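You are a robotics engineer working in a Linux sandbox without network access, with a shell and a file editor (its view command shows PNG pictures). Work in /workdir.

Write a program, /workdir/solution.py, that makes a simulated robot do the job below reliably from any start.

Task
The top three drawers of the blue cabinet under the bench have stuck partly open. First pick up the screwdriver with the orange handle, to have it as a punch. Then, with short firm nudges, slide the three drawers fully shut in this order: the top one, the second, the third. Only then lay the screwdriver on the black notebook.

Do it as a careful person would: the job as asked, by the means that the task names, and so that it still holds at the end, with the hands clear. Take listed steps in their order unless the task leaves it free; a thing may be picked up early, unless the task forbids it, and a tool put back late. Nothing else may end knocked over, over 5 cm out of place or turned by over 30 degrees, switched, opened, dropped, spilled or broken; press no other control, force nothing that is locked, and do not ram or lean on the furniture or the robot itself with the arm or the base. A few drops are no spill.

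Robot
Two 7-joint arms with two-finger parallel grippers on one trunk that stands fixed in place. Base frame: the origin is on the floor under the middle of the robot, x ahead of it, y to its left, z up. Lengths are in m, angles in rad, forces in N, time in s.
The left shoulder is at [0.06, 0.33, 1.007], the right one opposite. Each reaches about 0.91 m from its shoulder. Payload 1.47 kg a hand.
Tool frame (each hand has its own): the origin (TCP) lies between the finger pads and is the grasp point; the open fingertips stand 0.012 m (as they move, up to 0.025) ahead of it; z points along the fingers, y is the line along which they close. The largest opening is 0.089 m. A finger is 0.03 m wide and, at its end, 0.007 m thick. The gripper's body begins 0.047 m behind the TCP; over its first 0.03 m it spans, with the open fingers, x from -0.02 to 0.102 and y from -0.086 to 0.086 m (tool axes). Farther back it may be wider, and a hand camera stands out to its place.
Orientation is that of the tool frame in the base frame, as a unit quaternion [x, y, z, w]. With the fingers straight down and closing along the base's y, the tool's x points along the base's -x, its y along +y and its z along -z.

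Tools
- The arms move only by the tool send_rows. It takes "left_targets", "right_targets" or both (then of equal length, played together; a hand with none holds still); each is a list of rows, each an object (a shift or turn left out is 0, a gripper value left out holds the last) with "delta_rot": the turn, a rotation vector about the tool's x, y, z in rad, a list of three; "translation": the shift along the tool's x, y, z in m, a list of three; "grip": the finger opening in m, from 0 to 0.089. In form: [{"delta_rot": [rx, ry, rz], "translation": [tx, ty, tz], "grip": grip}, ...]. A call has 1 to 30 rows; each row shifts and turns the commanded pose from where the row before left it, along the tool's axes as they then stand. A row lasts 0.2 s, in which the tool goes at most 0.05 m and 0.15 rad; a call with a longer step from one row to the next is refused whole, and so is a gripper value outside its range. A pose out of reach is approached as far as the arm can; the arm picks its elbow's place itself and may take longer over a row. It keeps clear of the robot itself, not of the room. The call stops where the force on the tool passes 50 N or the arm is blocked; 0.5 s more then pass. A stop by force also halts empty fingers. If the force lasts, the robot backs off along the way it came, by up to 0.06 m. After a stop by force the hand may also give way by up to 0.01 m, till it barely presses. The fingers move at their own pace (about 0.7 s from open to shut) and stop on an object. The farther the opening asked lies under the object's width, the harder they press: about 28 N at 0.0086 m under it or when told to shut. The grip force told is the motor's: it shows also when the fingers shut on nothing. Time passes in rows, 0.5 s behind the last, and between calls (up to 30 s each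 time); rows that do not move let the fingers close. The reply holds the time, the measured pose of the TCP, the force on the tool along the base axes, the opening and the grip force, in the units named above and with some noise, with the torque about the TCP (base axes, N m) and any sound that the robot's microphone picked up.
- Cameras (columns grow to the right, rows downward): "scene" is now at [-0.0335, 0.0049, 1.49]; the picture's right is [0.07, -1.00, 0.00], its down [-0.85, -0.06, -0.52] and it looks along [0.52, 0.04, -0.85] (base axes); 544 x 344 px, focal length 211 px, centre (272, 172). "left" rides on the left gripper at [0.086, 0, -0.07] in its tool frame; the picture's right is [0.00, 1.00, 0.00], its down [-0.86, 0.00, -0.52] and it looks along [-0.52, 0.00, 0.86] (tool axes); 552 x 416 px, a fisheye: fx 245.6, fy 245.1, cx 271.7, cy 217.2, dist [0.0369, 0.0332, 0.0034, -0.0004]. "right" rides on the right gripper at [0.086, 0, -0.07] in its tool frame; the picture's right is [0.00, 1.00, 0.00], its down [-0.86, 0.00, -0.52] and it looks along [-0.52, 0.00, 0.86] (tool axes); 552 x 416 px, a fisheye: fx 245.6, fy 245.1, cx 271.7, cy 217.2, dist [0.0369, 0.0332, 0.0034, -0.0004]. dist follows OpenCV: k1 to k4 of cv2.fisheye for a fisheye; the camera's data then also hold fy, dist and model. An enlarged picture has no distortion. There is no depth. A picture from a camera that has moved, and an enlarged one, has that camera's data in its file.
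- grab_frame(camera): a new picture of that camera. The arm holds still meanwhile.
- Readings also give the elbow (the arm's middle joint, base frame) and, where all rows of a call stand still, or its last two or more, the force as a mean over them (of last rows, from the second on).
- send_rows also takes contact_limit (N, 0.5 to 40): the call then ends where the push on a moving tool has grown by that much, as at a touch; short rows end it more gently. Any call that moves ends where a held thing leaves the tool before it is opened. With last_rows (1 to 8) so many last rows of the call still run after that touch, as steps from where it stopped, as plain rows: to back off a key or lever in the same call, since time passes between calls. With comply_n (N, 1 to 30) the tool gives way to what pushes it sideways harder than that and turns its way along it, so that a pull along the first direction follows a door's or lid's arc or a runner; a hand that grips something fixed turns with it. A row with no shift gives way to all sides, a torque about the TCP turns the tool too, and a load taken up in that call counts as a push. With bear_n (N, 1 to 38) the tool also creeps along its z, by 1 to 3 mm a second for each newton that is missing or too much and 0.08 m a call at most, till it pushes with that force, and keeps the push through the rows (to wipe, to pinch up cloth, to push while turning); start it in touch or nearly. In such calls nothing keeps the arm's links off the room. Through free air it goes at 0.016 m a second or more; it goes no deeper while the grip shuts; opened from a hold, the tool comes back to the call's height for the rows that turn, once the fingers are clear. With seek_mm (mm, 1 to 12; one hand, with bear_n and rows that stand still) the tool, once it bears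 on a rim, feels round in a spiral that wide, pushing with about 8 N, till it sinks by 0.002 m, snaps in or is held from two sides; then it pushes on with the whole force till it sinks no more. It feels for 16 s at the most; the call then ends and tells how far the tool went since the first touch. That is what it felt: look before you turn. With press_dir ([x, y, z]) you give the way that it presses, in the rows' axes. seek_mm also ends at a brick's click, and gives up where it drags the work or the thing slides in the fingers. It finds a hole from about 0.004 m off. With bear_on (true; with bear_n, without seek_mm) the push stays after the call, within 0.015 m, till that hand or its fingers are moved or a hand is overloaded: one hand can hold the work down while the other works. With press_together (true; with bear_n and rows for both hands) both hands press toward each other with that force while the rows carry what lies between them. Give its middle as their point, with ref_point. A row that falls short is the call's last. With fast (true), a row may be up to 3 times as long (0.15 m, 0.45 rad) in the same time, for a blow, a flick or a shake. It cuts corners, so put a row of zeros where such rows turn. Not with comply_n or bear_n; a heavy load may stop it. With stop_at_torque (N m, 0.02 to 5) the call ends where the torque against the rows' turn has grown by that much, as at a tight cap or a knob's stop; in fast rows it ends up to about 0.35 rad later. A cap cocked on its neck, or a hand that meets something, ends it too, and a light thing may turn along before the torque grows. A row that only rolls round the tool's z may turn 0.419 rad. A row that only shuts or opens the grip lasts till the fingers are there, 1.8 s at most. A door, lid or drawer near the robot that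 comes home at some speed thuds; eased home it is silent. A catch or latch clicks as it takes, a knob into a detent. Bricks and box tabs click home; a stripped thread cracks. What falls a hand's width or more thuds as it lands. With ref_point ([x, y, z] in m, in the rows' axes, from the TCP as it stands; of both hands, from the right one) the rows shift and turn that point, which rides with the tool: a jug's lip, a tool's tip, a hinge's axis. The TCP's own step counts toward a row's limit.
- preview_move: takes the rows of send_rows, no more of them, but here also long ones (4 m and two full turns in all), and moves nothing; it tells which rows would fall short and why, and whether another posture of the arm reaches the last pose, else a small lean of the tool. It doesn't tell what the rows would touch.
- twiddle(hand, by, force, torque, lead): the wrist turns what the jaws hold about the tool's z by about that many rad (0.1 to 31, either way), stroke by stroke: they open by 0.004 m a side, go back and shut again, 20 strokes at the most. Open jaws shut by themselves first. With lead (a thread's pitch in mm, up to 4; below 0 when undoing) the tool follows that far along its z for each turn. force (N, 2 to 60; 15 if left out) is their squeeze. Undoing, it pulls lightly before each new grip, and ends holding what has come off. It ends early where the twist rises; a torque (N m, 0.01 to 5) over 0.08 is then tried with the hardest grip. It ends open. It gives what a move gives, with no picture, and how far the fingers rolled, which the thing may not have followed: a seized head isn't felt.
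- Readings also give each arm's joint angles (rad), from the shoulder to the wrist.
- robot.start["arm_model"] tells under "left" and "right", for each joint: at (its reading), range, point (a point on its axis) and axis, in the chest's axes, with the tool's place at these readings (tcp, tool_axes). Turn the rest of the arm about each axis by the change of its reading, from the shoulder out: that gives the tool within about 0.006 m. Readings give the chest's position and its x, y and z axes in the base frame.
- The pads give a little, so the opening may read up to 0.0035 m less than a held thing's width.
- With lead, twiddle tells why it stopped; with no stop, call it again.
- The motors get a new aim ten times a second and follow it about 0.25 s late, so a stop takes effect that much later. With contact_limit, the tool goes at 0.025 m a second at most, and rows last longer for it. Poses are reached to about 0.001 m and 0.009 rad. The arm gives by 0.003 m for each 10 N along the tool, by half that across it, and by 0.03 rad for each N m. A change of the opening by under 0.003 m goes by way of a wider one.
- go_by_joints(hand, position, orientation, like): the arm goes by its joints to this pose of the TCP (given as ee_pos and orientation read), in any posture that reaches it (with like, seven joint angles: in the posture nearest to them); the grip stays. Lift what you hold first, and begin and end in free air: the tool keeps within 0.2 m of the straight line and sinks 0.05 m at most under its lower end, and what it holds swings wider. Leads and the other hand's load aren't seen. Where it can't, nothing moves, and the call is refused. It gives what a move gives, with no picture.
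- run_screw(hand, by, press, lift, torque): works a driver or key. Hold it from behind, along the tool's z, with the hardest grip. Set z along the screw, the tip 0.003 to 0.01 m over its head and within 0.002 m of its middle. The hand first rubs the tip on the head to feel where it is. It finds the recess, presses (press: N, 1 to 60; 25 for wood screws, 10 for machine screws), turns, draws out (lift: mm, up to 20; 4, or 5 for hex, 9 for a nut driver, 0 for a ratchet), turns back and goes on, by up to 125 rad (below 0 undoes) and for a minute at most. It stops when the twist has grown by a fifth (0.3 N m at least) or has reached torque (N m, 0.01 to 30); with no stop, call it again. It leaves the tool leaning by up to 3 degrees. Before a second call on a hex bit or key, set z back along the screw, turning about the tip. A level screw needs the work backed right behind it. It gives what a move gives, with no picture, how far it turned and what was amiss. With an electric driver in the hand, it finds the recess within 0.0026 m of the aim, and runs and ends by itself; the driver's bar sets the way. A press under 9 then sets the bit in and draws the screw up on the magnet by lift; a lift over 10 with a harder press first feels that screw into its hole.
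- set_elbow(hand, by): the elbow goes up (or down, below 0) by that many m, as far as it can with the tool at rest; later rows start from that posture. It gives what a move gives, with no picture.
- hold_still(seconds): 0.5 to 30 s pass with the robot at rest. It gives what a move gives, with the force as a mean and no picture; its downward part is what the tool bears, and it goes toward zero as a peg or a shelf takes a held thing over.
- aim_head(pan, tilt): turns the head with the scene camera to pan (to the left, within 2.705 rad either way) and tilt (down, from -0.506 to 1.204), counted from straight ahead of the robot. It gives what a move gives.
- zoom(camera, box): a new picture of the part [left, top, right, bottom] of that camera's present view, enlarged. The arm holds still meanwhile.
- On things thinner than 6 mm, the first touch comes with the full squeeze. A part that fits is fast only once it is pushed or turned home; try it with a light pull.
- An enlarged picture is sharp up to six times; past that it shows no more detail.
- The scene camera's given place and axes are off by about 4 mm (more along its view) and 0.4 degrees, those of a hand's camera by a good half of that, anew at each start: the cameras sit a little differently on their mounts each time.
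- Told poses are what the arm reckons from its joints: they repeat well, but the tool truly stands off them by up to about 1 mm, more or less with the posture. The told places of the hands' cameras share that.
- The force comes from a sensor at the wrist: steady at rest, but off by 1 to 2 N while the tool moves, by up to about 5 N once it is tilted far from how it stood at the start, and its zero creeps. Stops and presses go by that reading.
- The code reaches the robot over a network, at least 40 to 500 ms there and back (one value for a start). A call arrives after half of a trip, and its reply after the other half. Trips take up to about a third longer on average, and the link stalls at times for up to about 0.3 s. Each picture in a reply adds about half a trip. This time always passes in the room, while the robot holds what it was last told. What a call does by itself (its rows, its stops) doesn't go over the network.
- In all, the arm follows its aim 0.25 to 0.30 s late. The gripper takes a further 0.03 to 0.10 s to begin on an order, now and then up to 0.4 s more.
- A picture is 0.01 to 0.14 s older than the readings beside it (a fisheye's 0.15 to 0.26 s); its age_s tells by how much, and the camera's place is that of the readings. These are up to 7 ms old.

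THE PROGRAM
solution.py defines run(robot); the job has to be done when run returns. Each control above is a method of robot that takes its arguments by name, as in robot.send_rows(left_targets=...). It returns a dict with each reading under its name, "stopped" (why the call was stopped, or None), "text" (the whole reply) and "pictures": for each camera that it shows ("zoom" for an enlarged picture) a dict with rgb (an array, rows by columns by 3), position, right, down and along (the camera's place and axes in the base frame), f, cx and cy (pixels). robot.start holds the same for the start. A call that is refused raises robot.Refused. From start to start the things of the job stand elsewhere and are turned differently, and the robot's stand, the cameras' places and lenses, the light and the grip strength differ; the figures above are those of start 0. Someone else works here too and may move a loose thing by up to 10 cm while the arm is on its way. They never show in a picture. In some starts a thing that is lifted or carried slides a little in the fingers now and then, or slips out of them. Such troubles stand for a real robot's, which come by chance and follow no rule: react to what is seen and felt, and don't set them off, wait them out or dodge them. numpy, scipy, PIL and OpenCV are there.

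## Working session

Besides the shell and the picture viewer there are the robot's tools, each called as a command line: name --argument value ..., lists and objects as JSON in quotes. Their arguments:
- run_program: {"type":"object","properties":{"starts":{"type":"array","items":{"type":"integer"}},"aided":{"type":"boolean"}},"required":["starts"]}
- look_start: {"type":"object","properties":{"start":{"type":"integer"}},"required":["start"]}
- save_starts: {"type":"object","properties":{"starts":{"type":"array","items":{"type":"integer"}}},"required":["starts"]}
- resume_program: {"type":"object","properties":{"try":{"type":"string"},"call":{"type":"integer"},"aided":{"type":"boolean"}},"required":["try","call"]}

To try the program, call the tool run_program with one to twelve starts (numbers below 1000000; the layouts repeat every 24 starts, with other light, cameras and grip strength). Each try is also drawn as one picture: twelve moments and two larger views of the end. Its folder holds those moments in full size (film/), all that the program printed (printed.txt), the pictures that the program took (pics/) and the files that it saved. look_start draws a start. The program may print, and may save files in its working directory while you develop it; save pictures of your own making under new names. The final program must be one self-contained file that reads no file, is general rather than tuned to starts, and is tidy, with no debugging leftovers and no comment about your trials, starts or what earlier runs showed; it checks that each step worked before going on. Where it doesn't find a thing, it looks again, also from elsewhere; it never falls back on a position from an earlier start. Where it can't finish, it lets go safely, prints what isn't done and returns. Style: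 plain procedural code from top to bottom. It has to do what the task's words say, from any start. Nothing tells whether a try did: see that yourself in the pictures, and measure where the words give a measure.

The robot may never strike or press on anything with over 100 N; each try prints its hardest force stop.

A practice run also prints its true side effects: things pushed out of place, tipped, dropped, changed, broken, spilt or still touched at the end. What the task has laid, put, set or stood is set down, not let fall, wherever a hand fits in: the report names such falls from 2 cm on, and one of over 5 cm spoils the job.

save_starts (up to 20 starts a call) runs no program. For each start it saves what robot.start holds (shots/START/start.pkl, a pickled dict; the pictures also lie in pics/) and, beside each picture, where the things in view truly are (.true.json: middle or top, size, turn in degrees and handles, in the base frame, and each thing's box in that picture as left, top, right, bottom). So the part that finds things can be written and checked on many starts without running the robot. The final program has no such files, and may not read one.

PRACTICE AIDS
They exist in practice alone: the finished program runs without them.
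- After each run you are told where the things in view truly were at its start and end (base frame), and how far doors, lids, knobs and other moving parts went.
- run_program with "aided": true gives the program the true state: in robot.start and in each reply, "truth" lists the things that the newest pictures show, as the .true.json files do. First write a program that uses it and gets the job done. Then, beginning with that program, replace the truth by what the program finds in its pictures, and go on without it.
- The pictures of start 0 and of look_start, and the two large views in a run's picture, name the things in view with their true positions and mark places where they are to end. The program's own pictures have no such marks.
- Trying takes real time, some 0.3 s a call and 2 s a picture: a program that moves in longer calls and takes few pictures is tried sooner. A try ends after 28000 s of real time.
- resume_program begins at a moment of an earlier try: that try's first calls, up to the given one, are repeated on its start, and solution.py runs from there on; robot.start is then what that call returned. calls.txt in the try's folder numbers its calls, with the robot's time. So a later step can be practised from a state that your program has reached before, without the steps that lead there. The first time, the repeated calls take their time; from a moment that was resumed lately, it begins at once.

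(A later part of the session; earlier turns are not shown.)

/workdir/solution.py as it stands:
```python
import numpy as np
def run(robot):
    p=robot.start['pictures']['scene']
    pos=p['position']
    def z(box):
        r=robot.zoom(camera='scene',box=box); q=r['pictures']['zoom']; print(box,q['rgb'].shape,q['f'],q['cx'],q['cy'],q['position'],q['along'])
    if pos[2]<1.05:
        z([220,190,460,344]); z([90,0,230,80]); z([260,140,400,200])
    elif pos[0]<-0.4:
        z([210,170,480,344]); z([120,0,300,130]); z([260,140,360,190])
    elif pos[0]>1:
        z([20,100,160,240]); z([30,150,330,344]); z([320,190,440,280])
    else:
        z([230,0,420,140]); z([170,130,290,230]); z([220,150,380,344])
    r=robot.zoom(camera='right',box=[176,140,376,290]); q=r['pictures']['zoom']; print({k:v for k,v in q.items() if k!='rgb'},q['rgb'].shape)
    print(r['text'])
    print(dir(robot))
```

run_program --starts '[3,6,22,7]' --aided true

```text
start 3: the program ran to its end; ended at 1 s after 4 calls; force stops 0; side effects: none; picture: runs/004_start3/film.png
truly, at the start (base frame, m): cross screwdriver middle [0.771, -0.066, 0.915], turned -124.0 degrees; top drawer cabinet drawer middle [0.743, -0.05, 0.706], slid to 0.08 (shut 0.0, open 0.375); second drawer cabinet drawer middle [0.723, -0.05, 0.634], slid to 0.1 (shut 0.0, open 0.375); third drawer cabinet drawer middle [0.703, -0.05, 0.562], slid to 0.12 (shut 0.0, open 0.375); notebook middle [0.74, 0.175, 0.906], turned 169.0 degrees
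truly, at the end (base frame, m): cross screwdriver middle [0.771, -0.066, 0.915], turned -124.0 degrees; top drawer cabinet drawer middle [0.743, -0.05, 0.706], slid to 0.08 (shut 0.0, open 0.375); second drawer cabinet drawer middle [0.723, -0.05, 0.634], slid to 0.1 (shut 0.0, open 0.375); third drawer cabinet drawer middle [0.703, -0.05, 0.562], slid to 0.12 (shut 0.0, open 0.375); notebook middle [0.74, 0.175, 0.906], turned 169.0 degrees
truly, parts that move: top drawer cabinet drawer slides from 0 (shut) to 375 (open) mm: 80 at the start, 80 to 80 on the way, 80 at the end; second drawer cabinet drawer slides from 0 (shut) to 375 (open) mm: 100 at the start, 100 to 100 on the way, 100 at the end; third drawer cabinet drawer slides from 0 (shut) to 375 (open) mm: 120 at the start, 120 to 120 on the way, 120 at the end
[220, 190, 460, 344] (344, 544, 3) 788.0 120.1 -40.2 [ 0.3572 -0.7641  1.0155] [ 0.2843  0.952  -0.1132]
[90, 0, 230, 80] (344, 544, 3) 1370.7 707.2 668.3 [ 0.3572 -0.7641  1.0155] [ 0.2843  0.952  -0.1132]
[260, 140, 400, 200] (344, 544, 3) 1370.7 46.6 179.8 [ 0.3572 -0.7641  1.0155] [ 0.2843  0.952  -0.1132]
{'position': array([ 0.2697, -0.1629,  1.2208]), 'right': array([1.2e-03, 1.0e+00, 6.0e-04]), 'down': array([ 0.8564, -0.0014,  0.5163]), 'along': array([ 0.5163, -0.    , -0.8564]), 'f': 625.4, 'cx': 262.8, 'cy': 282.2, 'age_s': 0.241} (552, 552, 3)
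2.55 times; it has an f, cx and cy of its own
['Refused', '__class__', '__delattr__', '__dict__', '__dir__', '__doc__', '__eq__', '__firstlineno__', '__format__', '__ge__', '__getattr__', '__getattribute__', '__getstate__', '__gt__', '__hash__', '__init__', '__init_subclass__', '__le__', '__lt__', '__module__', '__ne__', '__new__', '__reduce__', '__reduce_ex__', '__repr__', '__setattr__', '__sizeof__', '__static_attributes__', '__str__', '__subclasshook__', '__weakref__', '_answer', '_n', 'start']

start 6: the program ran to its end; ended at 3 s after 4 calls; force stops 0; side effects: none; picture: runs/004_start6/film.png
truly, at the start (base frame, m): cross screwdriver middle [0.777, -0.067, 0.915], turned 180.0 degrees; top drawer cabinet drawer middle [0.793, -0.2, 0.706], slid to 0.08 (shut 0.0, open 0.375); second drawer cabinet drawer middle [0.773, -0.2, 0.634], slid to 0.1 (shut 0.0, open 0.375); third drawer cabinet drawer middle [0.753, -0.2, 0.562], slid to 0.12 (shut 0.0, open 0.375); notebook middle [0.745, 0.21, 0.906], turned 176.0 degrees
truly, at the end (base frame, m): cross screwdriver middle [0.777, -0.067, 0.915], turned 180.0 degrees; top drawer cabinet drawer middle [0.793, -0.2, 0.706], slid to 0.08 (shut 0.0, open 0.375); second drawer cabinet drawer middle [0.773, -0.2, 0.634], slid to 0.1 (shut 0.0, open 0.375); third drawer cabinet drawer middle [0.753, -0.2, 0.562], slid to 0.12 (shut 0.0, open 0.375); notebook middle [0.745, 0.21, 0.906], turned 176.0 degrees
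truly, parts that move: top drawer cabinet drawer slides from 0 (shut) to 375 (open) mm: 80 at the start, 80 to 80 on the way, 80 at the end; second drawer cabinet drawer slides from 0 (shut) to 375 (open) mm: 100 at the start, 100 to 100 on the way, 100 at the end; third drawer cabinet drawer slides from 0 (shut) to 375 (open) mm: 120 at the start, 120 to 120 on the way, 120 at the end
[210, 170, 480, 344] (344, 544, 3) 934.3 127.7 4.0 [-0.5269 -1.105   1.1433] [ 0.7466  0.6496 -0.1437]
[120, 0, 300, 130] (344, 544, 3) 1250.5 436.1 455.1 [-0.5269 -1.105   1.1433] [ 0.7466  0.6496 -0.1437]
[260, 140, 360, 190] (344, 544, 3) 2570.8 65.3 210.1 [-0.5269 -1.105   1.1433] [ 0.7466  0.6496 -0.1437]
{'position': array([ 0.259 , -0.187 ,  1.1872]), 'right': array([-9.e-04,  1.e+00, -7.e-04]), 'down': array([0.8563, 0.0011, 0.5164]), 'along': array([ 5.164e-01, -1.000e-04, -8.563e-01]), 'f': 625.4, 'cx': 262.8, 'cy': 282.2, 'age_s': 0.191} (552, 552, 3)
2.55 times; it has an f, cx and cy of its own
['Refused', '__class__', '__delattr__', '__dict__', '__dir__', '__doc__', '__eq__', '__firstlineno__', '__format__', '__ge__', '__getattr__', '__getattribute__', '__getstate__', '__gt__', '__hash__', '__init__', '__init_subclass__', '__le__', '__lt__', '__module__', '__ne__', '__new__', '__reduce__', '__reduce_ex__', '__repr__', '__setattr__', '__sizeof__', '__static_attributes__', '__str__', '__subclasshook__', '__weakref__', '_answer', '_n', 'start']

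start 22: the program ran to its end; ended at 1 s after 4 calls; force stops 0; side effects: none; picture: runs/004_start22/film.png
truly, at the start (base frame, m): cross screwdriver middle [0.74, 0.26, 0.915], turned 133.0 degrees; top drawer cabinet drawer middle [0.525, 0.313, 0.706], slid to 0.08 (shut 0.0, open 0.375); second drawer cabinet drawer middle [0.511, 0.299, 0.634], slid to 0.1 (shut 0.0, open 0.375); third drawer cabinet drawer middle [0.497, 0.285, 0.562], slid to 0.12 (shut 0.0, open 0.375); notebook middle [0.438, 0.479, 0.906], turned 65.0 degrees; emergency stop middle [0.506, 0.625, 0.984], slid to 0.0 (shut 0.0, open 0.008); gauge plunger middle [0.619, 0.542, 1.088], slid to -0.0 (shut 0.0, open 0.025); reset button middle [0.446, 0.678, 0.962], slid to -0.0 (shut 0.0, open 0.004); park button middle [0.405, 0.719, 0.962], slid to -0.0 (shut 0.0, open 0.004); digital gauge middle [0.636, 0.559, 1.005], turned -45.0 degrees; main switch middle [0.568, 0.687, 0.966], turned to 90.0 degrees (shut 0.0, open 90.0); focus button middle [0.364, 0.76, 0.962], slid to -0.0 (shut 0.0, open 0.004); text dial middle [0.503, 0.751, 0.967], turned to 0.0 degrees (shut 0.0, open 120.0); start button middle [0.323, 0.801, 0.962], slid to -0.0 (shut 0.0, open 0.004); lamp switch middle [0.445, 0.81, 0.967], turned to 90.0 degrees (shut 0.0, open 90.0); laser switch middle [0.392, 0.862, 0.967], turned to 90.0 degrees (shut 0.0, open 90.0)
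truly, at the end (base frame, m): cross screwdriver middle [0.74, 0.26, 0.915], turned 133.0 degrees; top drawer cabinet drawer middle [0.525, 0.313, 0.706], slid to 0.08 (shut 0.0, open 0.375); second drawer cabinet drawer middle [0.511, 0.299, 0.634], slid to 0.1 (shut 0.0, open 0.375); third drawer cabinet drawer middle [0.497, 0.285, 0.562], slid to 0.12 (shut 0.0, open 0.375); notebook middle [0.438, 0.479, 0.906], turned 65.0 degrees; emergency stop middle [0.506, 0.625, 0.984], slid to 0.0 (shut 0.0, open 0.008); gauge plunger middle [0.619, 0.542, 1.088], slid to -0.0 (shut 0.0, open 0.025); reset button middle [0.446, 0.678, 0.962], slid to -0.0 (shut 0.0, open 0.004); park button middle [0.405, 0.719, 0.962], slid to -0.0 (shut 0.0, open 0.004); digital gauge middle [0.636, 0.559, 1.005], turned -45.0 degrees; main switch middle [0.568, 0.687, 0.966], turned to 90.0 degrees (shut 0.0, open 90.0); focus button middle [0.364, 0.76, 0.962], slid to -0.0 (shut 0.0, open 0.004); text dial middle [0.503, 0.751, 0.967], turned to 0.0 degrees (shut 0.0, open 120.0); start button middle [0.323, 0.801, 0.962], slid to -0.0 (shut 0.0, open 0.004); lamp switch middle [0.445, 0.81, 0.967], turned to 90.0 degrees (shut 0.0, open 90.0); laser switch middle [0.392, 0.862, 0.967], turned to 90.0 degrees (shut 0.0, open 90.0)
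truly, parts that move: top drawer cabinet drawer slides from 0 (shut) to 375 (open) mm: 80 at the start, 80 to 80 on the way, 80 at the end; second drawer cabinet drawer slides from 0 (shut) to 375 (open) mm: 100 at the start, 100 to 100 on the way, 100 at the end; third drawer cabinet drawer slides from 0 (shut) to 375 (open) mm: 120 at the start, 120 to 120 on the way, 120 at the end; emergency stop slides from 0 (shut) to 8 (open) mm: 0 at the start, 0 to 0 on the way, 0 at the end; gauge plunger slides from 0 (shut) to 25 (open) mm: -0 at the start, -0 to -0 on the way, -0 at the end; reset button slides from 0 (shut) to 4 (open) mm: -0 at the start, -0 to -0 on the way, -0 at the end; park button slides from 0 (shut) to 4 (open) mm: -0 at the start, -0 to -0 on the way, -0 at the end; main switch turns from 0 (shut) to 90 (open) degrees: 90 at the start, 90 to 90 on the way, 90 at the end
[20, 100, 160, 240] (344, 544, 3) 1161.2 668.3 176.9 [ 1.1125 -0.7315  1.7317] [-0.5733  0.6216 -0.5338]
[30, 150, 330, 344] (344, 544, 3) 838.0 435.1 39.0 [ 1.1125 -0.7315  1.7317] [-0.5733  0.6216 -0.5338]
[320, 190, 440, 280] (344, 544, 3) 1806.3 -140.8 -68.8 [ 1.1125 -0.7315  1.7317] [-0.5733  0.6216 -0.5338]
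{'position': array([ 0.2577, -0.404 ,  1.2511]), 'right': array([ 2.e-03,  1.e+00, -1.e-04]), 'down': array([ 0.8564, -0.0017,  0.5164]), 'along': array([ 0.5164, -0.0012, -0.8564]), 'f': 625.4, 'cx': 262.8, 'cy': 282.2, 'age_s': 0.181} (552, 552, 3)
2.55 times; it has an f, cx and cy of its own
['Refused', '__class__', '__delattr__', '__dict__', '__dir__', '__doc__', '__eq__', '__firstlineno__', '__format__', '__ge__', '__getattr__', '__getattribute__', '__getstate__', '__gt__', '__hash__', '__init__', '__init_subclass__', '__le__', '__lt__', '__module__', '__ne__', '__new__', '__reduce__', '__reduce_ex__', '__repr__', '__setattr__', '__sizeof__', '__static_attributes__', '__str__', '__subclasshook__', '__weakref__', '_answer', '_n', 'start']

start 7: the program ran to its end; ended at 1 s after 4 calls; force stops 0; side effects: none; picture: runs/004_start7/film.png
truly, at the start (base frame, m): cross screwdriver middle [0.482, -0.07, 0.915], turned 148.0 degrees; top drawer cabinet drawer middle [0.493, -0.2, 0.706], slid to 0.08 (shut 0.0, open 0.375); second drawer cabinet drawer middle [0.473, -0.2, 0.634], slid to 0.1 (shut 0.0, open 0.375); third drawer cabinet drawer middle [0.453, -0.2, 0.562], slid to 0.12 (shut 0.0, open 0.375); notebook middle [0.554, 0.161, 0.906], turned 6.0 degrees; bath timer dial middle [0.692, -0.465, 0.97], turned to 0.0 degrees (shut 0.0, open 90.0); parts scale tare button middle [0.679, -0.34, 0.919], slid to -0.0 (shut 0.0, open 0.002); bath start button middle [0.692, -0.57, 0.965], slid to -0.0 (shut 0.0, open 0.004); emergency stop middle [0.7, 0.034, 0.984], slid to 0.0 (shut 0.0, open 0.008); gauge plunger middle [0.721, -0.105, 1.088], slid to -0.0 (shut 0.0, open 0.025); reset button middle [0.695, 0.114, 0.962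], slid to -0.0 (shut 0.0, open 0.004); bath lid middle [0.785, -0.515, 1.042], turned -90.0 degrees; ultrasonic bath middle [0.759, -0.515, 0.965], turned -90.0 degrees; park button middle [0.695, 0.172, 0.962], slid to -0.0 (shut 0.0, open 0.004)
truly, at the end (base frame, m): cross screwdriver middle [0.482, -0.07, 0.915], turned 148.0 degrees; top drawer cabinet drawer middle [0.493, -0.2, 0.706], slid to 0.08 (shut 0.0, open 0.375); second drawer cabinet drawer middle [0.473, -0.2, 0.634], slid to 0.1 (shut 0.0, open 0.375); third drawer cabinet drawer middle [0.453, -0.2, 0.562], slid to 0.12 (shut 0.0, open 0.375); notebook middle [0.554, 0.161, 0.906], turned 6.0 degrees; bath timer dial middle [0.692, -0.465, 0.97], turned to 0.0 degrees (shut 0.0, open 90.0); parts scale tare button middle [0.679, -0.34, 0.919], slid to -0.0 (shut 0.0, open 0.002); bath start button middle [0.692, -0.57, 0.965], slid to -0.0 (shut 0.0, open 0.004); emergency stop middle [0.7, 0.034, 0.984], slid to 0.0 (shut 0.0, open 0.008); gauge plunger middle [0.721, -0.105, 1.088], slid to -0.0 (shut 0.0, open 0.025); reset button middle [0.695, 0.114, 0.962], slid to -0.0 (shut 0.0, open 0.004); bath lid middle [0.785, -0.515, 1.042], turned -90.0 degrees; ultrasonic bath middle [0.759, -0.515, 0.965], turned -90.0 degrees; park button middle [0.695, 0.172, 0.962], slid to -0.0 (shut 0.0, open 0.004)
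truly, parts that move: top drawer cabinet drawer slides from 0 (shut) to 375 (open) mm: 80 at the start, 80 to 80 on the way, 80 at the end; second drawer cabinet drawer slides from 0 (shut) to 375 (open) mm: 100 at the start, 100 to 100 on the way, 100 at the end; third drawer cabinet drawer slides from 0 (shut) to 375 (open) mm: 120 at the start, 120 to 120 on the way, 120 at the end; bath timer dial turns from 0 (shut) to 90 (open) degrees: 0 at the start, 0 to 0 on the way, 0 at the end; parts scale tare button slides from 0 (shut) to 2 (open) mm: -0 at the start, -0 to -0 on the way, -0 at the end; bath start button slides from 0 (shut) to 4 (open) mm: -0 at the start, -0 to -0 on the way, -0 at the end; emergency stop slides from 0 (shut) to 8 (open) mm: 0 at the start, 0 to 0 on the way, 0 at the end; gauge plunger slides from 0 (shut) to 25 (open) mm: -0 at the start, -0 to -0 on the way, -0 at the end
[230, 0, 420, 140] (344, 544, 3) 1067.5 141.8 422.6 [0.1608 0.6448 1.4005] [ 0.2595 -0.8257 -0.5008]
[170, 130, 290, 230] (344, 544, 3) 1494.5 416.5 144.5 [0.1608 0.6448 1.4005] [ 0.2595 -0.8257 -0.5008]
[220, 150, 380, 344] (344, 544, 3) 770.4 222.4 39.0 [0.1608 0.6448 1.4005] [ 0.2595 -0.8257 -0.5008]
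{'position': array([ 0.2952, -0.4004,  1.1976]), 'right': array([ 3.e-04,  1.e+00, -0.e+00]), 'down': array([ 8.562e-01, -2.000e-04,  5.166e-01]), 'along': array([ 5.166e-01, -2.000e-04, -8.562e-01]), 'f': 625.4, 'cx': 262.8, 'cy': 282.2, 'age_s': 0.246} (552, 552, 3)
2.55 times; it has an f, cx and cy of its own
['Refused', '__class__', '__delattr__', '__dict__', '__dir__', '__doc__', '__eq__', '__firstlineno__', '__format__', '__ge__', '__getattr__', '__getattribute__', '__getstate__', '__gt__', '__hash__', '__init__', '__init_subclass__', '__le__', '__lt__', '__module__', '__ne__', '__new__', '__reduce__', '__reduce_ex__', '__repr__', '__setattr__', '__sizeof__', '__static_attributes__', '__str__', '__subclasshook__', '__weakref__', '_answer', '_n', 'start']
```

```bash
cd /workdir; ls runs/004_start3 runs/004_start3/pics runs/004_start3/film; cat runs/004_start3/calls.txt; cat > mont.py <<'E'
import sys
from PIL import Image, ImageDraw
def mont(files,out,cols=3,w=None):
    ims=[Image.open(f).convert('RGB') for f in files]
    if w: ims=[im.resize((w,int(im.height*w/im.width)),Image.LANCZOS) for im in ims]
    W=max(i.width for i in ims);H=max(i.height for i in ims)
    M=Image.new('RGB',(W*min(cols,len(ims)),H*((len(ims)+cols-1)//cols)))
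    for k,(im,f) in enumerate(zip(ims,files)):
        ImageDraw.Draw(im).text((3,3),'/'.join(f.split('/')[-3:]),fill='yellow'); M.paste(im,(W*(k%cols),H*(k//cols)))
    M.save(out)
if __name__=='__main__':
    a=sys.argv[1:]; mont(a[3:],a[0],int(a[1]),int(a[2]) or None)
E
python3 mont.py m.png 3 0 $(for s in 3 6 22 7; do ls runs/004_start$s/pics/*zoom*.png | head -3; done)
```

```text
runs/004_start3:
calls.txt
film
film.png
pics
printed.txt
solution.py

runs/004_start3/film:
00_0s.png
01_0s.png
02_0s.png
03_0s.png
04_0s.png
05_0s.png
06_1s.png
07_1s.png
08_1s.png
09_1s.png
10_1s.png
11_1s.png

runs/004_start3/pics:
000_left.json
000_left.png
000_right.json
000_right.png
000_scene.json
000_scene.png
001_zoom.json
001_zoom.png
002_zoom.json
002_zoom.png
003_zoom.json
003_zoom.png
004_zoom.json
004_zoom.png
1 0.1 s zoom
2 0.2 s zoom
3 0.4 s zoom
4 0.5 s zoom
```

View /workdir/m.png

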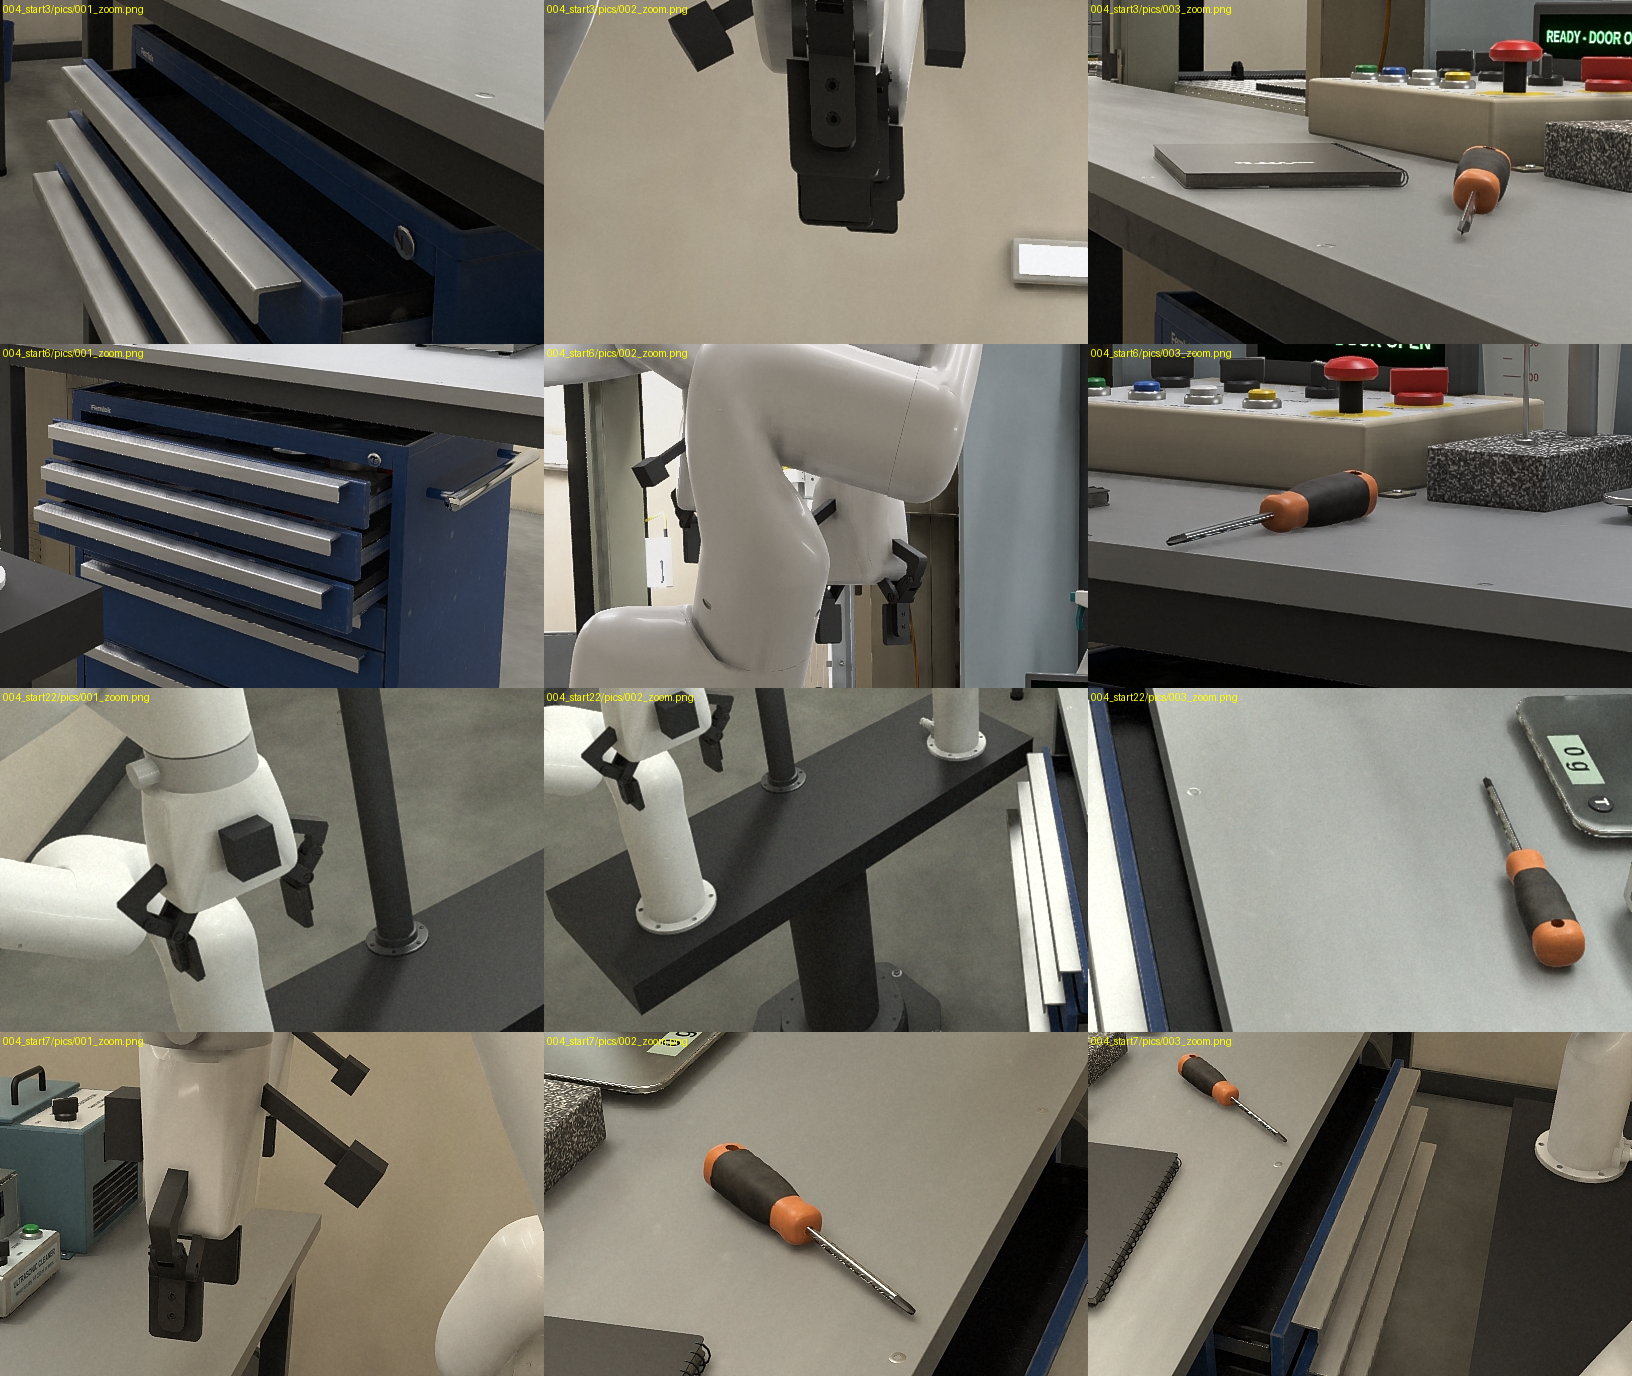

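```bash
cd /workdir; cat > geo.py <<'E'
import numpy as np, json, cv2, pickle
from PIL import Image
def load(path):
    p=json.load(open(path.replace('.png','.json')))
    for k in ('position','right','down','along','dist'):
        if k in p: p[k]=np.array(p[k])
    p['rgb']=np.array(Image.open(path).convert('RGB'))
    return p
def project(p,P):
    d=np.asarray(P,float)-p['position']
    x,y,z=d@p['right'],d@p['down'],d@p['along']
    if p.get('model')=='fisheye':
        r=np.hypot(x,y)+1e-12; t=np.arctan2(r,z); k=p['dist']
        td=t*(1+k[0]*t**2+k[1]*t**4+k[2]*t**6+k[3]*t**8)
        return np.stack([p['cx']+p['f']*td*x/r,p['cy']+p['fy']*td*y/r],-1)
    return np.stack([p['cx']+p['f']*x/z,p['cy']+p['f']*y/z],-1)
def ray(p,uv):
    uv=np.asarray(uv,float)
    x=(uv[...,0]-p['cx'])/p['f']; y=(uv[...,1]-p['cy'])/p.get('fy',p['f'])
    z=np.ones_like(x)
    if p.get('model')=='fisheye':
        td=np.hypot(x,y)+1e-12;t=td.copy();k=p['dist']
        for _ in range(8):
            t=t-(t*(1+k[0]*t**2+k[1]*t**4+k[2]*t**6+k[3]*t**8)-td)/(1+3*k[0]*t**2+5*k[1]*t**4+7*k[2]*t**6+9*k[3]*t**8)
        x,y,z=np.sin(t)*x/td,np.sin(t)*y/td,np.cos(t)
    d=x[...,None]*p['right']+y[...,None]*p['down']+z[...,None]*p['along']
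    return d/np.linalg.norm(d,axis=-1,keepdims=True)
def hit(p,uv,val,ax=2):
    d=ray(p,uv); return p['position']+d*((val-p['position'][ax])/d[...,ax])[...,None]
def ortho(p,z,x0,x1,y0,y1,res):
    X,Y=np.meshgrid(np.arange(x1,x0,-res),np.arange(y1,y0,-res),indexing='ij')
    uv=project(p,np.stack([X,Y,np.full_like(X,z)],-1)).astype(np.float32)
    return cv2.remap(p['rgb'],uv[...,0],uv[...,1],cv2.INTER_LINEAR)
def grid(im,x1,y1,res,step=0.05):
    im=im.copy()
    for i in range(-40,40):
        r=int(round((x1-i*step)/res)); c=int(round((y1-i*step)/res))
        if 0<=r<im.shape[0]: im[r,::4]=(0,255,0); cv2.putText(im,f'{i*step:.2f}',(2,r-2),0,0.4,(255,255,0),1)
        if 0<=c<im.shape[1]: im[::4,c]=(0,255,0); cv2.putText(im,f'{i*step:.2f}',(c+2,12),0,0.35,(255,255,0),1)
    return im
E
python3 - <<'E'
from geo import *
p=load('runs/004_start22/pics/002_zoom.png')
print('platform corners z=.74')
for uv in [(2,202),(93,298),(489,50),(425,0)]: print(hit(p,uv,0.74).round(3))
print('arm base',hit(p,(133,213),0.74), 'pole',hit(p,(239,93),0.74))
c=hit(p,(93,298),0.74); print('bottom',hit(p,(97,326),c[0],0))
p=load('runs/004_start3/pics/001_zoom.png')
# start 3: top pull x=0.573,y centre -0.05
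for yy in (-0.30,-0.31,-0.32):
  print(yy,[hit(p,uv,yy,1).round(3) for uv in [(256,290),(300,282),(257,323)]])
p=load('runs/004_start3/pics/004_zoom.png')
a=grid(ortho(p,0.737,0.45,0.72,-0.42,0.30,0.0005),0.72,0.30,0.0005)
d=pickle.load(open('shots/4/start.pkl','rb'))
b=grid(ortho(d['pictures']['left'],0.9,0.40,1.1,-0.8,0.64,0.001),1.1,0.64,0.001)
Image.fromarray(np.vstack([a[:,:1440],b[:,:1440]])).save('m.png')
E
```

```text
platform corners z=.74
[-0.141 -0.455  0.74 ]
[ 0.163 -0.453  0.74 ]
[0.164 0.47  0.74 ]
[-0.089  0.535  0.74 ]
arm base [ 0.0456129  -0.31806071  0.74      ] pole [-0.10459975  0.00631038  0.74      ]
bottom [ 0.16271591 -0.45939658  0.68328414]
-0.3 [array([ 0.593, -0.3  ,  0.729]), array([ 0.627, -0.3  ,  0.729]), array([ 0.595, -0.3  ,  0.704])]
-0.31 [array([ 0.588, -0.31 ,  0.735]), array([ 0.621, -0.31 ,  0.735]), array([ 0.589, -0.31 ,  0.711])]
-0.32 [array([ 0.583, -0.32 ,  0.741]), array([ 0.615, -0.32 ,  0.742]), array([ 0.584, -0.32 ,  0.718])]
```

View /workdir/m.png

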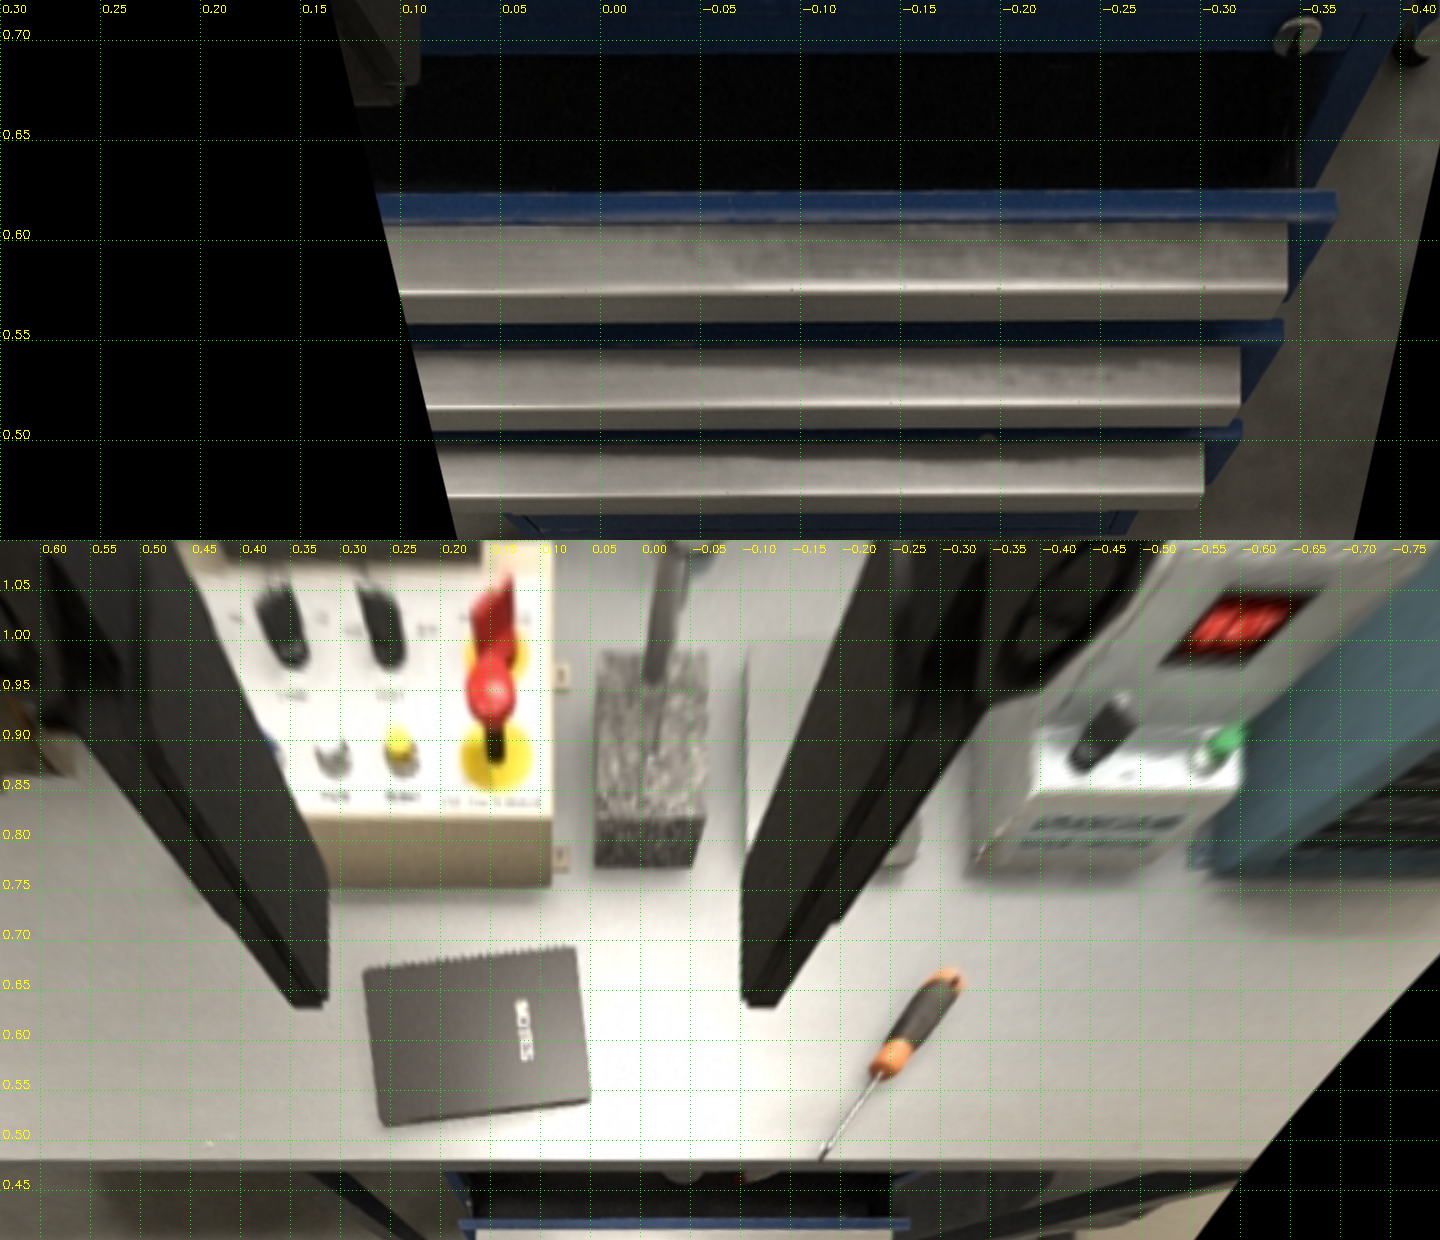

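```bash
cd /workdir; cat > base.py <<'E'
import numpy as np, cv2
from scipy.spatial.transform import Rotation as Rot
np.set_printoptions(precision=4,suppress=True,linewidth=150)
S={}
def pose(r,h): return np.array(r[h+'_ee_pos']),Rot.from_quat(r[h+'_orientation']).as_matrix()
def down(yaw):
    c,s=np.cos(yaw),np.sin(yaw)
    return np.array([[-c,-s,0],[-s,c,0],[0,0,-1.]])
def rows_to(p0,R0,p1,R1,step=0.03,turn=0.12):
    w=Rot.from_matrix(R0.T@R1).as_rotvec()
    n=max(1,int(np.ceil(max(np.linalg.norm(p1-p0)/step,np.linalg.norm(w)/turn))))
    out=[]
    for i in range(n):
        R=R0@Rot.from_rotvec(w*i/n).as_matrix()
        out.append({'translation':(R.T@(p1-p0)/n).tolist(),'delta_rot':(w/n).tolist()})
    return out
def show(r,h,tag=''):
    print(tag,'t',r['clock'],'p',r[h+'_ee_pos'],'F',r[h+'_contact_force'],'T',r[h+'_torque'],'gap',r[h+'_finger_gap'],r[h+'_grasp_force'],'q',r[h+'_joint angles'],r['stopped'])
def send(robot,h,rows,**k):
    for i in range(0,len(rows),30):
        r=robot.send_rows(**{h+'_targets':rows[i:i+30]},**k); S['r']=r
        if r['stopped']: break
    return r
def move(robot,h,p,R=None,step=0.03,**k):
    p0,R0=pose(S['r'],h)
    return send(robot,h,rows_to(p0,R0,np.array(p,float),R0 if R is None else R,step),**k)
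def thing(r,name):
    for t in r['truth']:
        if t['name'].startswith(name): return t
E
cat > exp.py <<'E'
def run(robot):
    S['r']=r=robot.start
    print(type(r['truth']),r['truth'])
    h='right'
    sd=thing(r,'cross'); yaw=np.radians(sd['yaw']); g=np.array(sd['handles'][0])
    top=np.array(thing(r,'top')['handles'][0])
    r=move(robot,'left',[0.3,0.4,1.2]); print(r['text']); print(r.keys(), r['pictures'].keys())
    r=move(robot,h,g+[0,0,0.15],down(yaw)); show(r,h)
    robot.grab_frame(camera=h)
    r=move(robot,h,g+[0,0,0.012]); show(r,h)
    r=send(robot,h,[{'grip':0.0}]); show(r,h); print(r['text'])
    r=move(robot,h,g+[0,0,0.12]); show(r,h)
    robot.grab_frame(camera=h)
    p=top+[-0.158-0.015,0,0.012]
    r=move(robot,h,[p[0],p[1],1.03],down(0)); show(r,h)
    r=move(robot,h,p); show(r,h)
    robot.grab_frame(camera=h)
    robot.grab_frame(camera='scene')
    for i in range(24):
        r=send(robot,h,[{'translation':[-0.005,0,0]},{},{}]); show(r,h,i)
        if r['stopped']: print(r['text']); break
        if r[h+'_contact_force'][0]<-42: break
    r=robot.grab_frame(camera=h); print(r)
    robot.grab_frame(camera='scene')
E
cat base.py exp.py > solution.py
```

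```text
(no output)
```

run_program --starts '[11]' --aided true

```text
start 11: the program ran to its end; ended at 45 s after 37 calls; force stops 0; side effects: screwdriver is still touched; picture: runs/005_start11/film.png
truly, at the start (base frame, m): cross screwdriver middle [0.62, -0.1, 0.915], turned 29.0 degrees; top drawer cabinet drawer middle [0.593, -0.2, 0.706], slid to 0.08 (shut 0.0, open 0.375); second drawer cabinet drawer middle [0.573, -0.2, 0.634], slid to 0.1 (shut 0.0, open 0.375); third drawer cabinet drawer middle [0.553, -0.2, 0.562], slid to 0.12 (shut 0.0, open 0.375); notebook middle [0.621, 0.25, 0.906], turned -82.0 degrees
truly, at the end (base frame, m): cross screwdriver middle [0.426, -0.198, 0.731], turned 1.0 degrees; top drawer cabinet drawer middle [0.673, -0.2, 0.706], slid to 0.0 (shut 0.0, open 0.375); second drawer cabinet drawer middle [0.573, -0.2, 0.634], slid to 0.1 (shut 0.0, open 0.375); third drawer cabinet drawer middle [0.553, -0.2, 0.562], slid to 0.12 (shut 0.0, open 0.375); notebook middle [0.621, 0.25, 0.906], turned -82.0 degrees; paint brush middle [0.555, -0.08, 0.63], turned -90.0 degrees; pliers middle [0.557, -0.351, 0.629], turned -90.0 degrees; magnifying glass middle [0.656, -0.228, 0.703], turned -90.0 degrees; hex key middle [0.646, -0.028, 0.696], turned -80.0 degrees; marker pen middle [0.647, -0.428, 0.702], turned -70.0 degrees
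truly, parts that move: top drawer cabinet drawer slides from 0 (shut) to 375 (open) mm: 80 at the start, 0 to 80 on the way, 0 at the end; second drawer cabinet drawer slides from 0 (shut) to 375 (open) mm: 100 at the start, 100 to 100 on the way, 100 at the end; third drawer cabinet drawer slides from 0 (shut) to 375 (open) mm: 120 at the start, 120 to 120 on the way, 120 at the end; gauge plunger slides from 0 (shut) to 25 (open) mm: -0 at the start, -0 to -0 on the way, -0 at the end; emergency stop slides from 0 (shut) to 8 (open) mm: 0 at the start, 0 to 0 on the way, 0 at the end; parts scale tare button slides from 0 (shut) to 2 (open) mm: -0 at the start, -0 to -0 on the way, -0 at the end; reset button slides from 0 (shut) to 4 (open) mm: -0 at the start, -0 to -0 on the way, -0 at the end; main switch turns from 0 (shut) to 90 (open) degrees: 90 at the start, 90 to 90 on the way, 90 at the end
73, -0.2, 0.634], 'handles': [[0.403, -0.2, 0.66]], 'moves': 'slides', 'axis': [-1.0, 0.0, 0.0], 'now': 0.1, 'shut_open': [0.0, 0.375]}, {'name': 'third drawer cabinet drawer', 'centre': [0.553, -0.2, 0.562], 'handles': [[0.383, -0.2, 0.588]], 'moves': 'slides', 'axis': [-1.0, 0.0, 0.0], 'now': 0.12, 'shut_open': [0.0, 0.375]}, {'name': 'notebook', 'centre': [0.621, 0.25, 0.906], 'size': [0.155, 0.21, 0.013], 'yaw': -82.0, 'tilt': 0, 'foot_top_z': [0.9, 0.913]}, {'name': 'paint brush', 'centre': [0.555, -0.08, 0.63], 'size': [0.22, 0.051, 0.017], 'yaw': -90.0, 'tilt': 0, 'foot_top_z': [0.621, 0.638], 'handles': [[0.555, -0.016, 0.629]]}, {'name': 'pliers', 'centre': [0.557, -0.351, 0.629], 'size': [0.173, 0.04, 0.016], 'yaw': -90.0, 'tilt': 1, 'foot_top_z': [0.62, 0.638], 'handles': [[0.565, -0.311, 0.628]]}, {'name': 'magnifying glass', 'centre': [0.656, -0.228, 0.703],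 'size': [0.19, 0.083, 0.018], 'yaw': -90.0, 'tilt': 0, 'foot_top_z': [0.693, 0.712], 'handles': [[0.657, -0.18, 0.702]]}, {'name': 'hex key', 'centre': [0.646, -0.028, 0.696], 'size': [0.095, 0.036, 0.005], 'yaw': -80.0, 'tilt': 0, 'foot_top_z': [0.693, 0.698], 'handles': [[0.629, -0.021, 0.696]]}, {'name': 'marker pen', 'centre': [0.647, -0.428, 0.702], 'size': [0.135, 0.02, 0.018], 'yaw': -70.0, 'tilt': 0, 'foot_top_z': [0.693, 0.711]}], 'pictures': {'right': {'position': array([ 0.286 , -0.2005,  0.8139]), 'right': array([-0.0045,  1.    ,  0.002 ]), 'down': array([0.8542, 0.0029, 0.52  ]), 'along': array([ 0.5199,  0.004 , -0.8542]), 'f': 245.6, 'cx': 271.7, 'cy': 217.2, 'fy': 245.1, 'dist': array([ 0.0369,  0.0332,  0.0034, -0.0004]), 'model': 'fisheye', 'age_s': 0.18, 'rgb': array([[[0, 0, 1],
        [0, 0, 0],
        [0, 0, 0],
        ...,
        [0, 0, 0],
        [0, 0, 0],
        [0, 1, 0]],

       [[0, 0, 0],
        [1, 0, 0],
        [0, 0, 0],
        ...,
        [0, 0, 0],
        [0, 0, 0],
        [0, 0, 0]],

       [[0, 0, 0],
        [0, 0, 0],
        [0, 0, 1],
        ...,
        [0, 0, 0],
        [0, 0, 0],
        [0, 0, 0]],

       ...,

       [[0, 0, 0],
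        [0, 1, 0],
        [0, 0, 0],
        ...,
        [1, 0, 1],
        [0, 0, 0],
        [0, 0, 0]],

       [[0, 0, 0],
        [0, 0, 0],
        [0, 0, 0],
        ...,
        [1, 1, 1],
        [2, 2, 2],
        [0, 0, 0]],

       [[1, 0, 0],
        [0, 0, 0],
        [0, 0, 0],
        ...,
        [2, 1, 2],
        [2, 2, 1],
        [0, 1, 0]]], shape=(416, 552, 3), dtype=uint8)}}}
```

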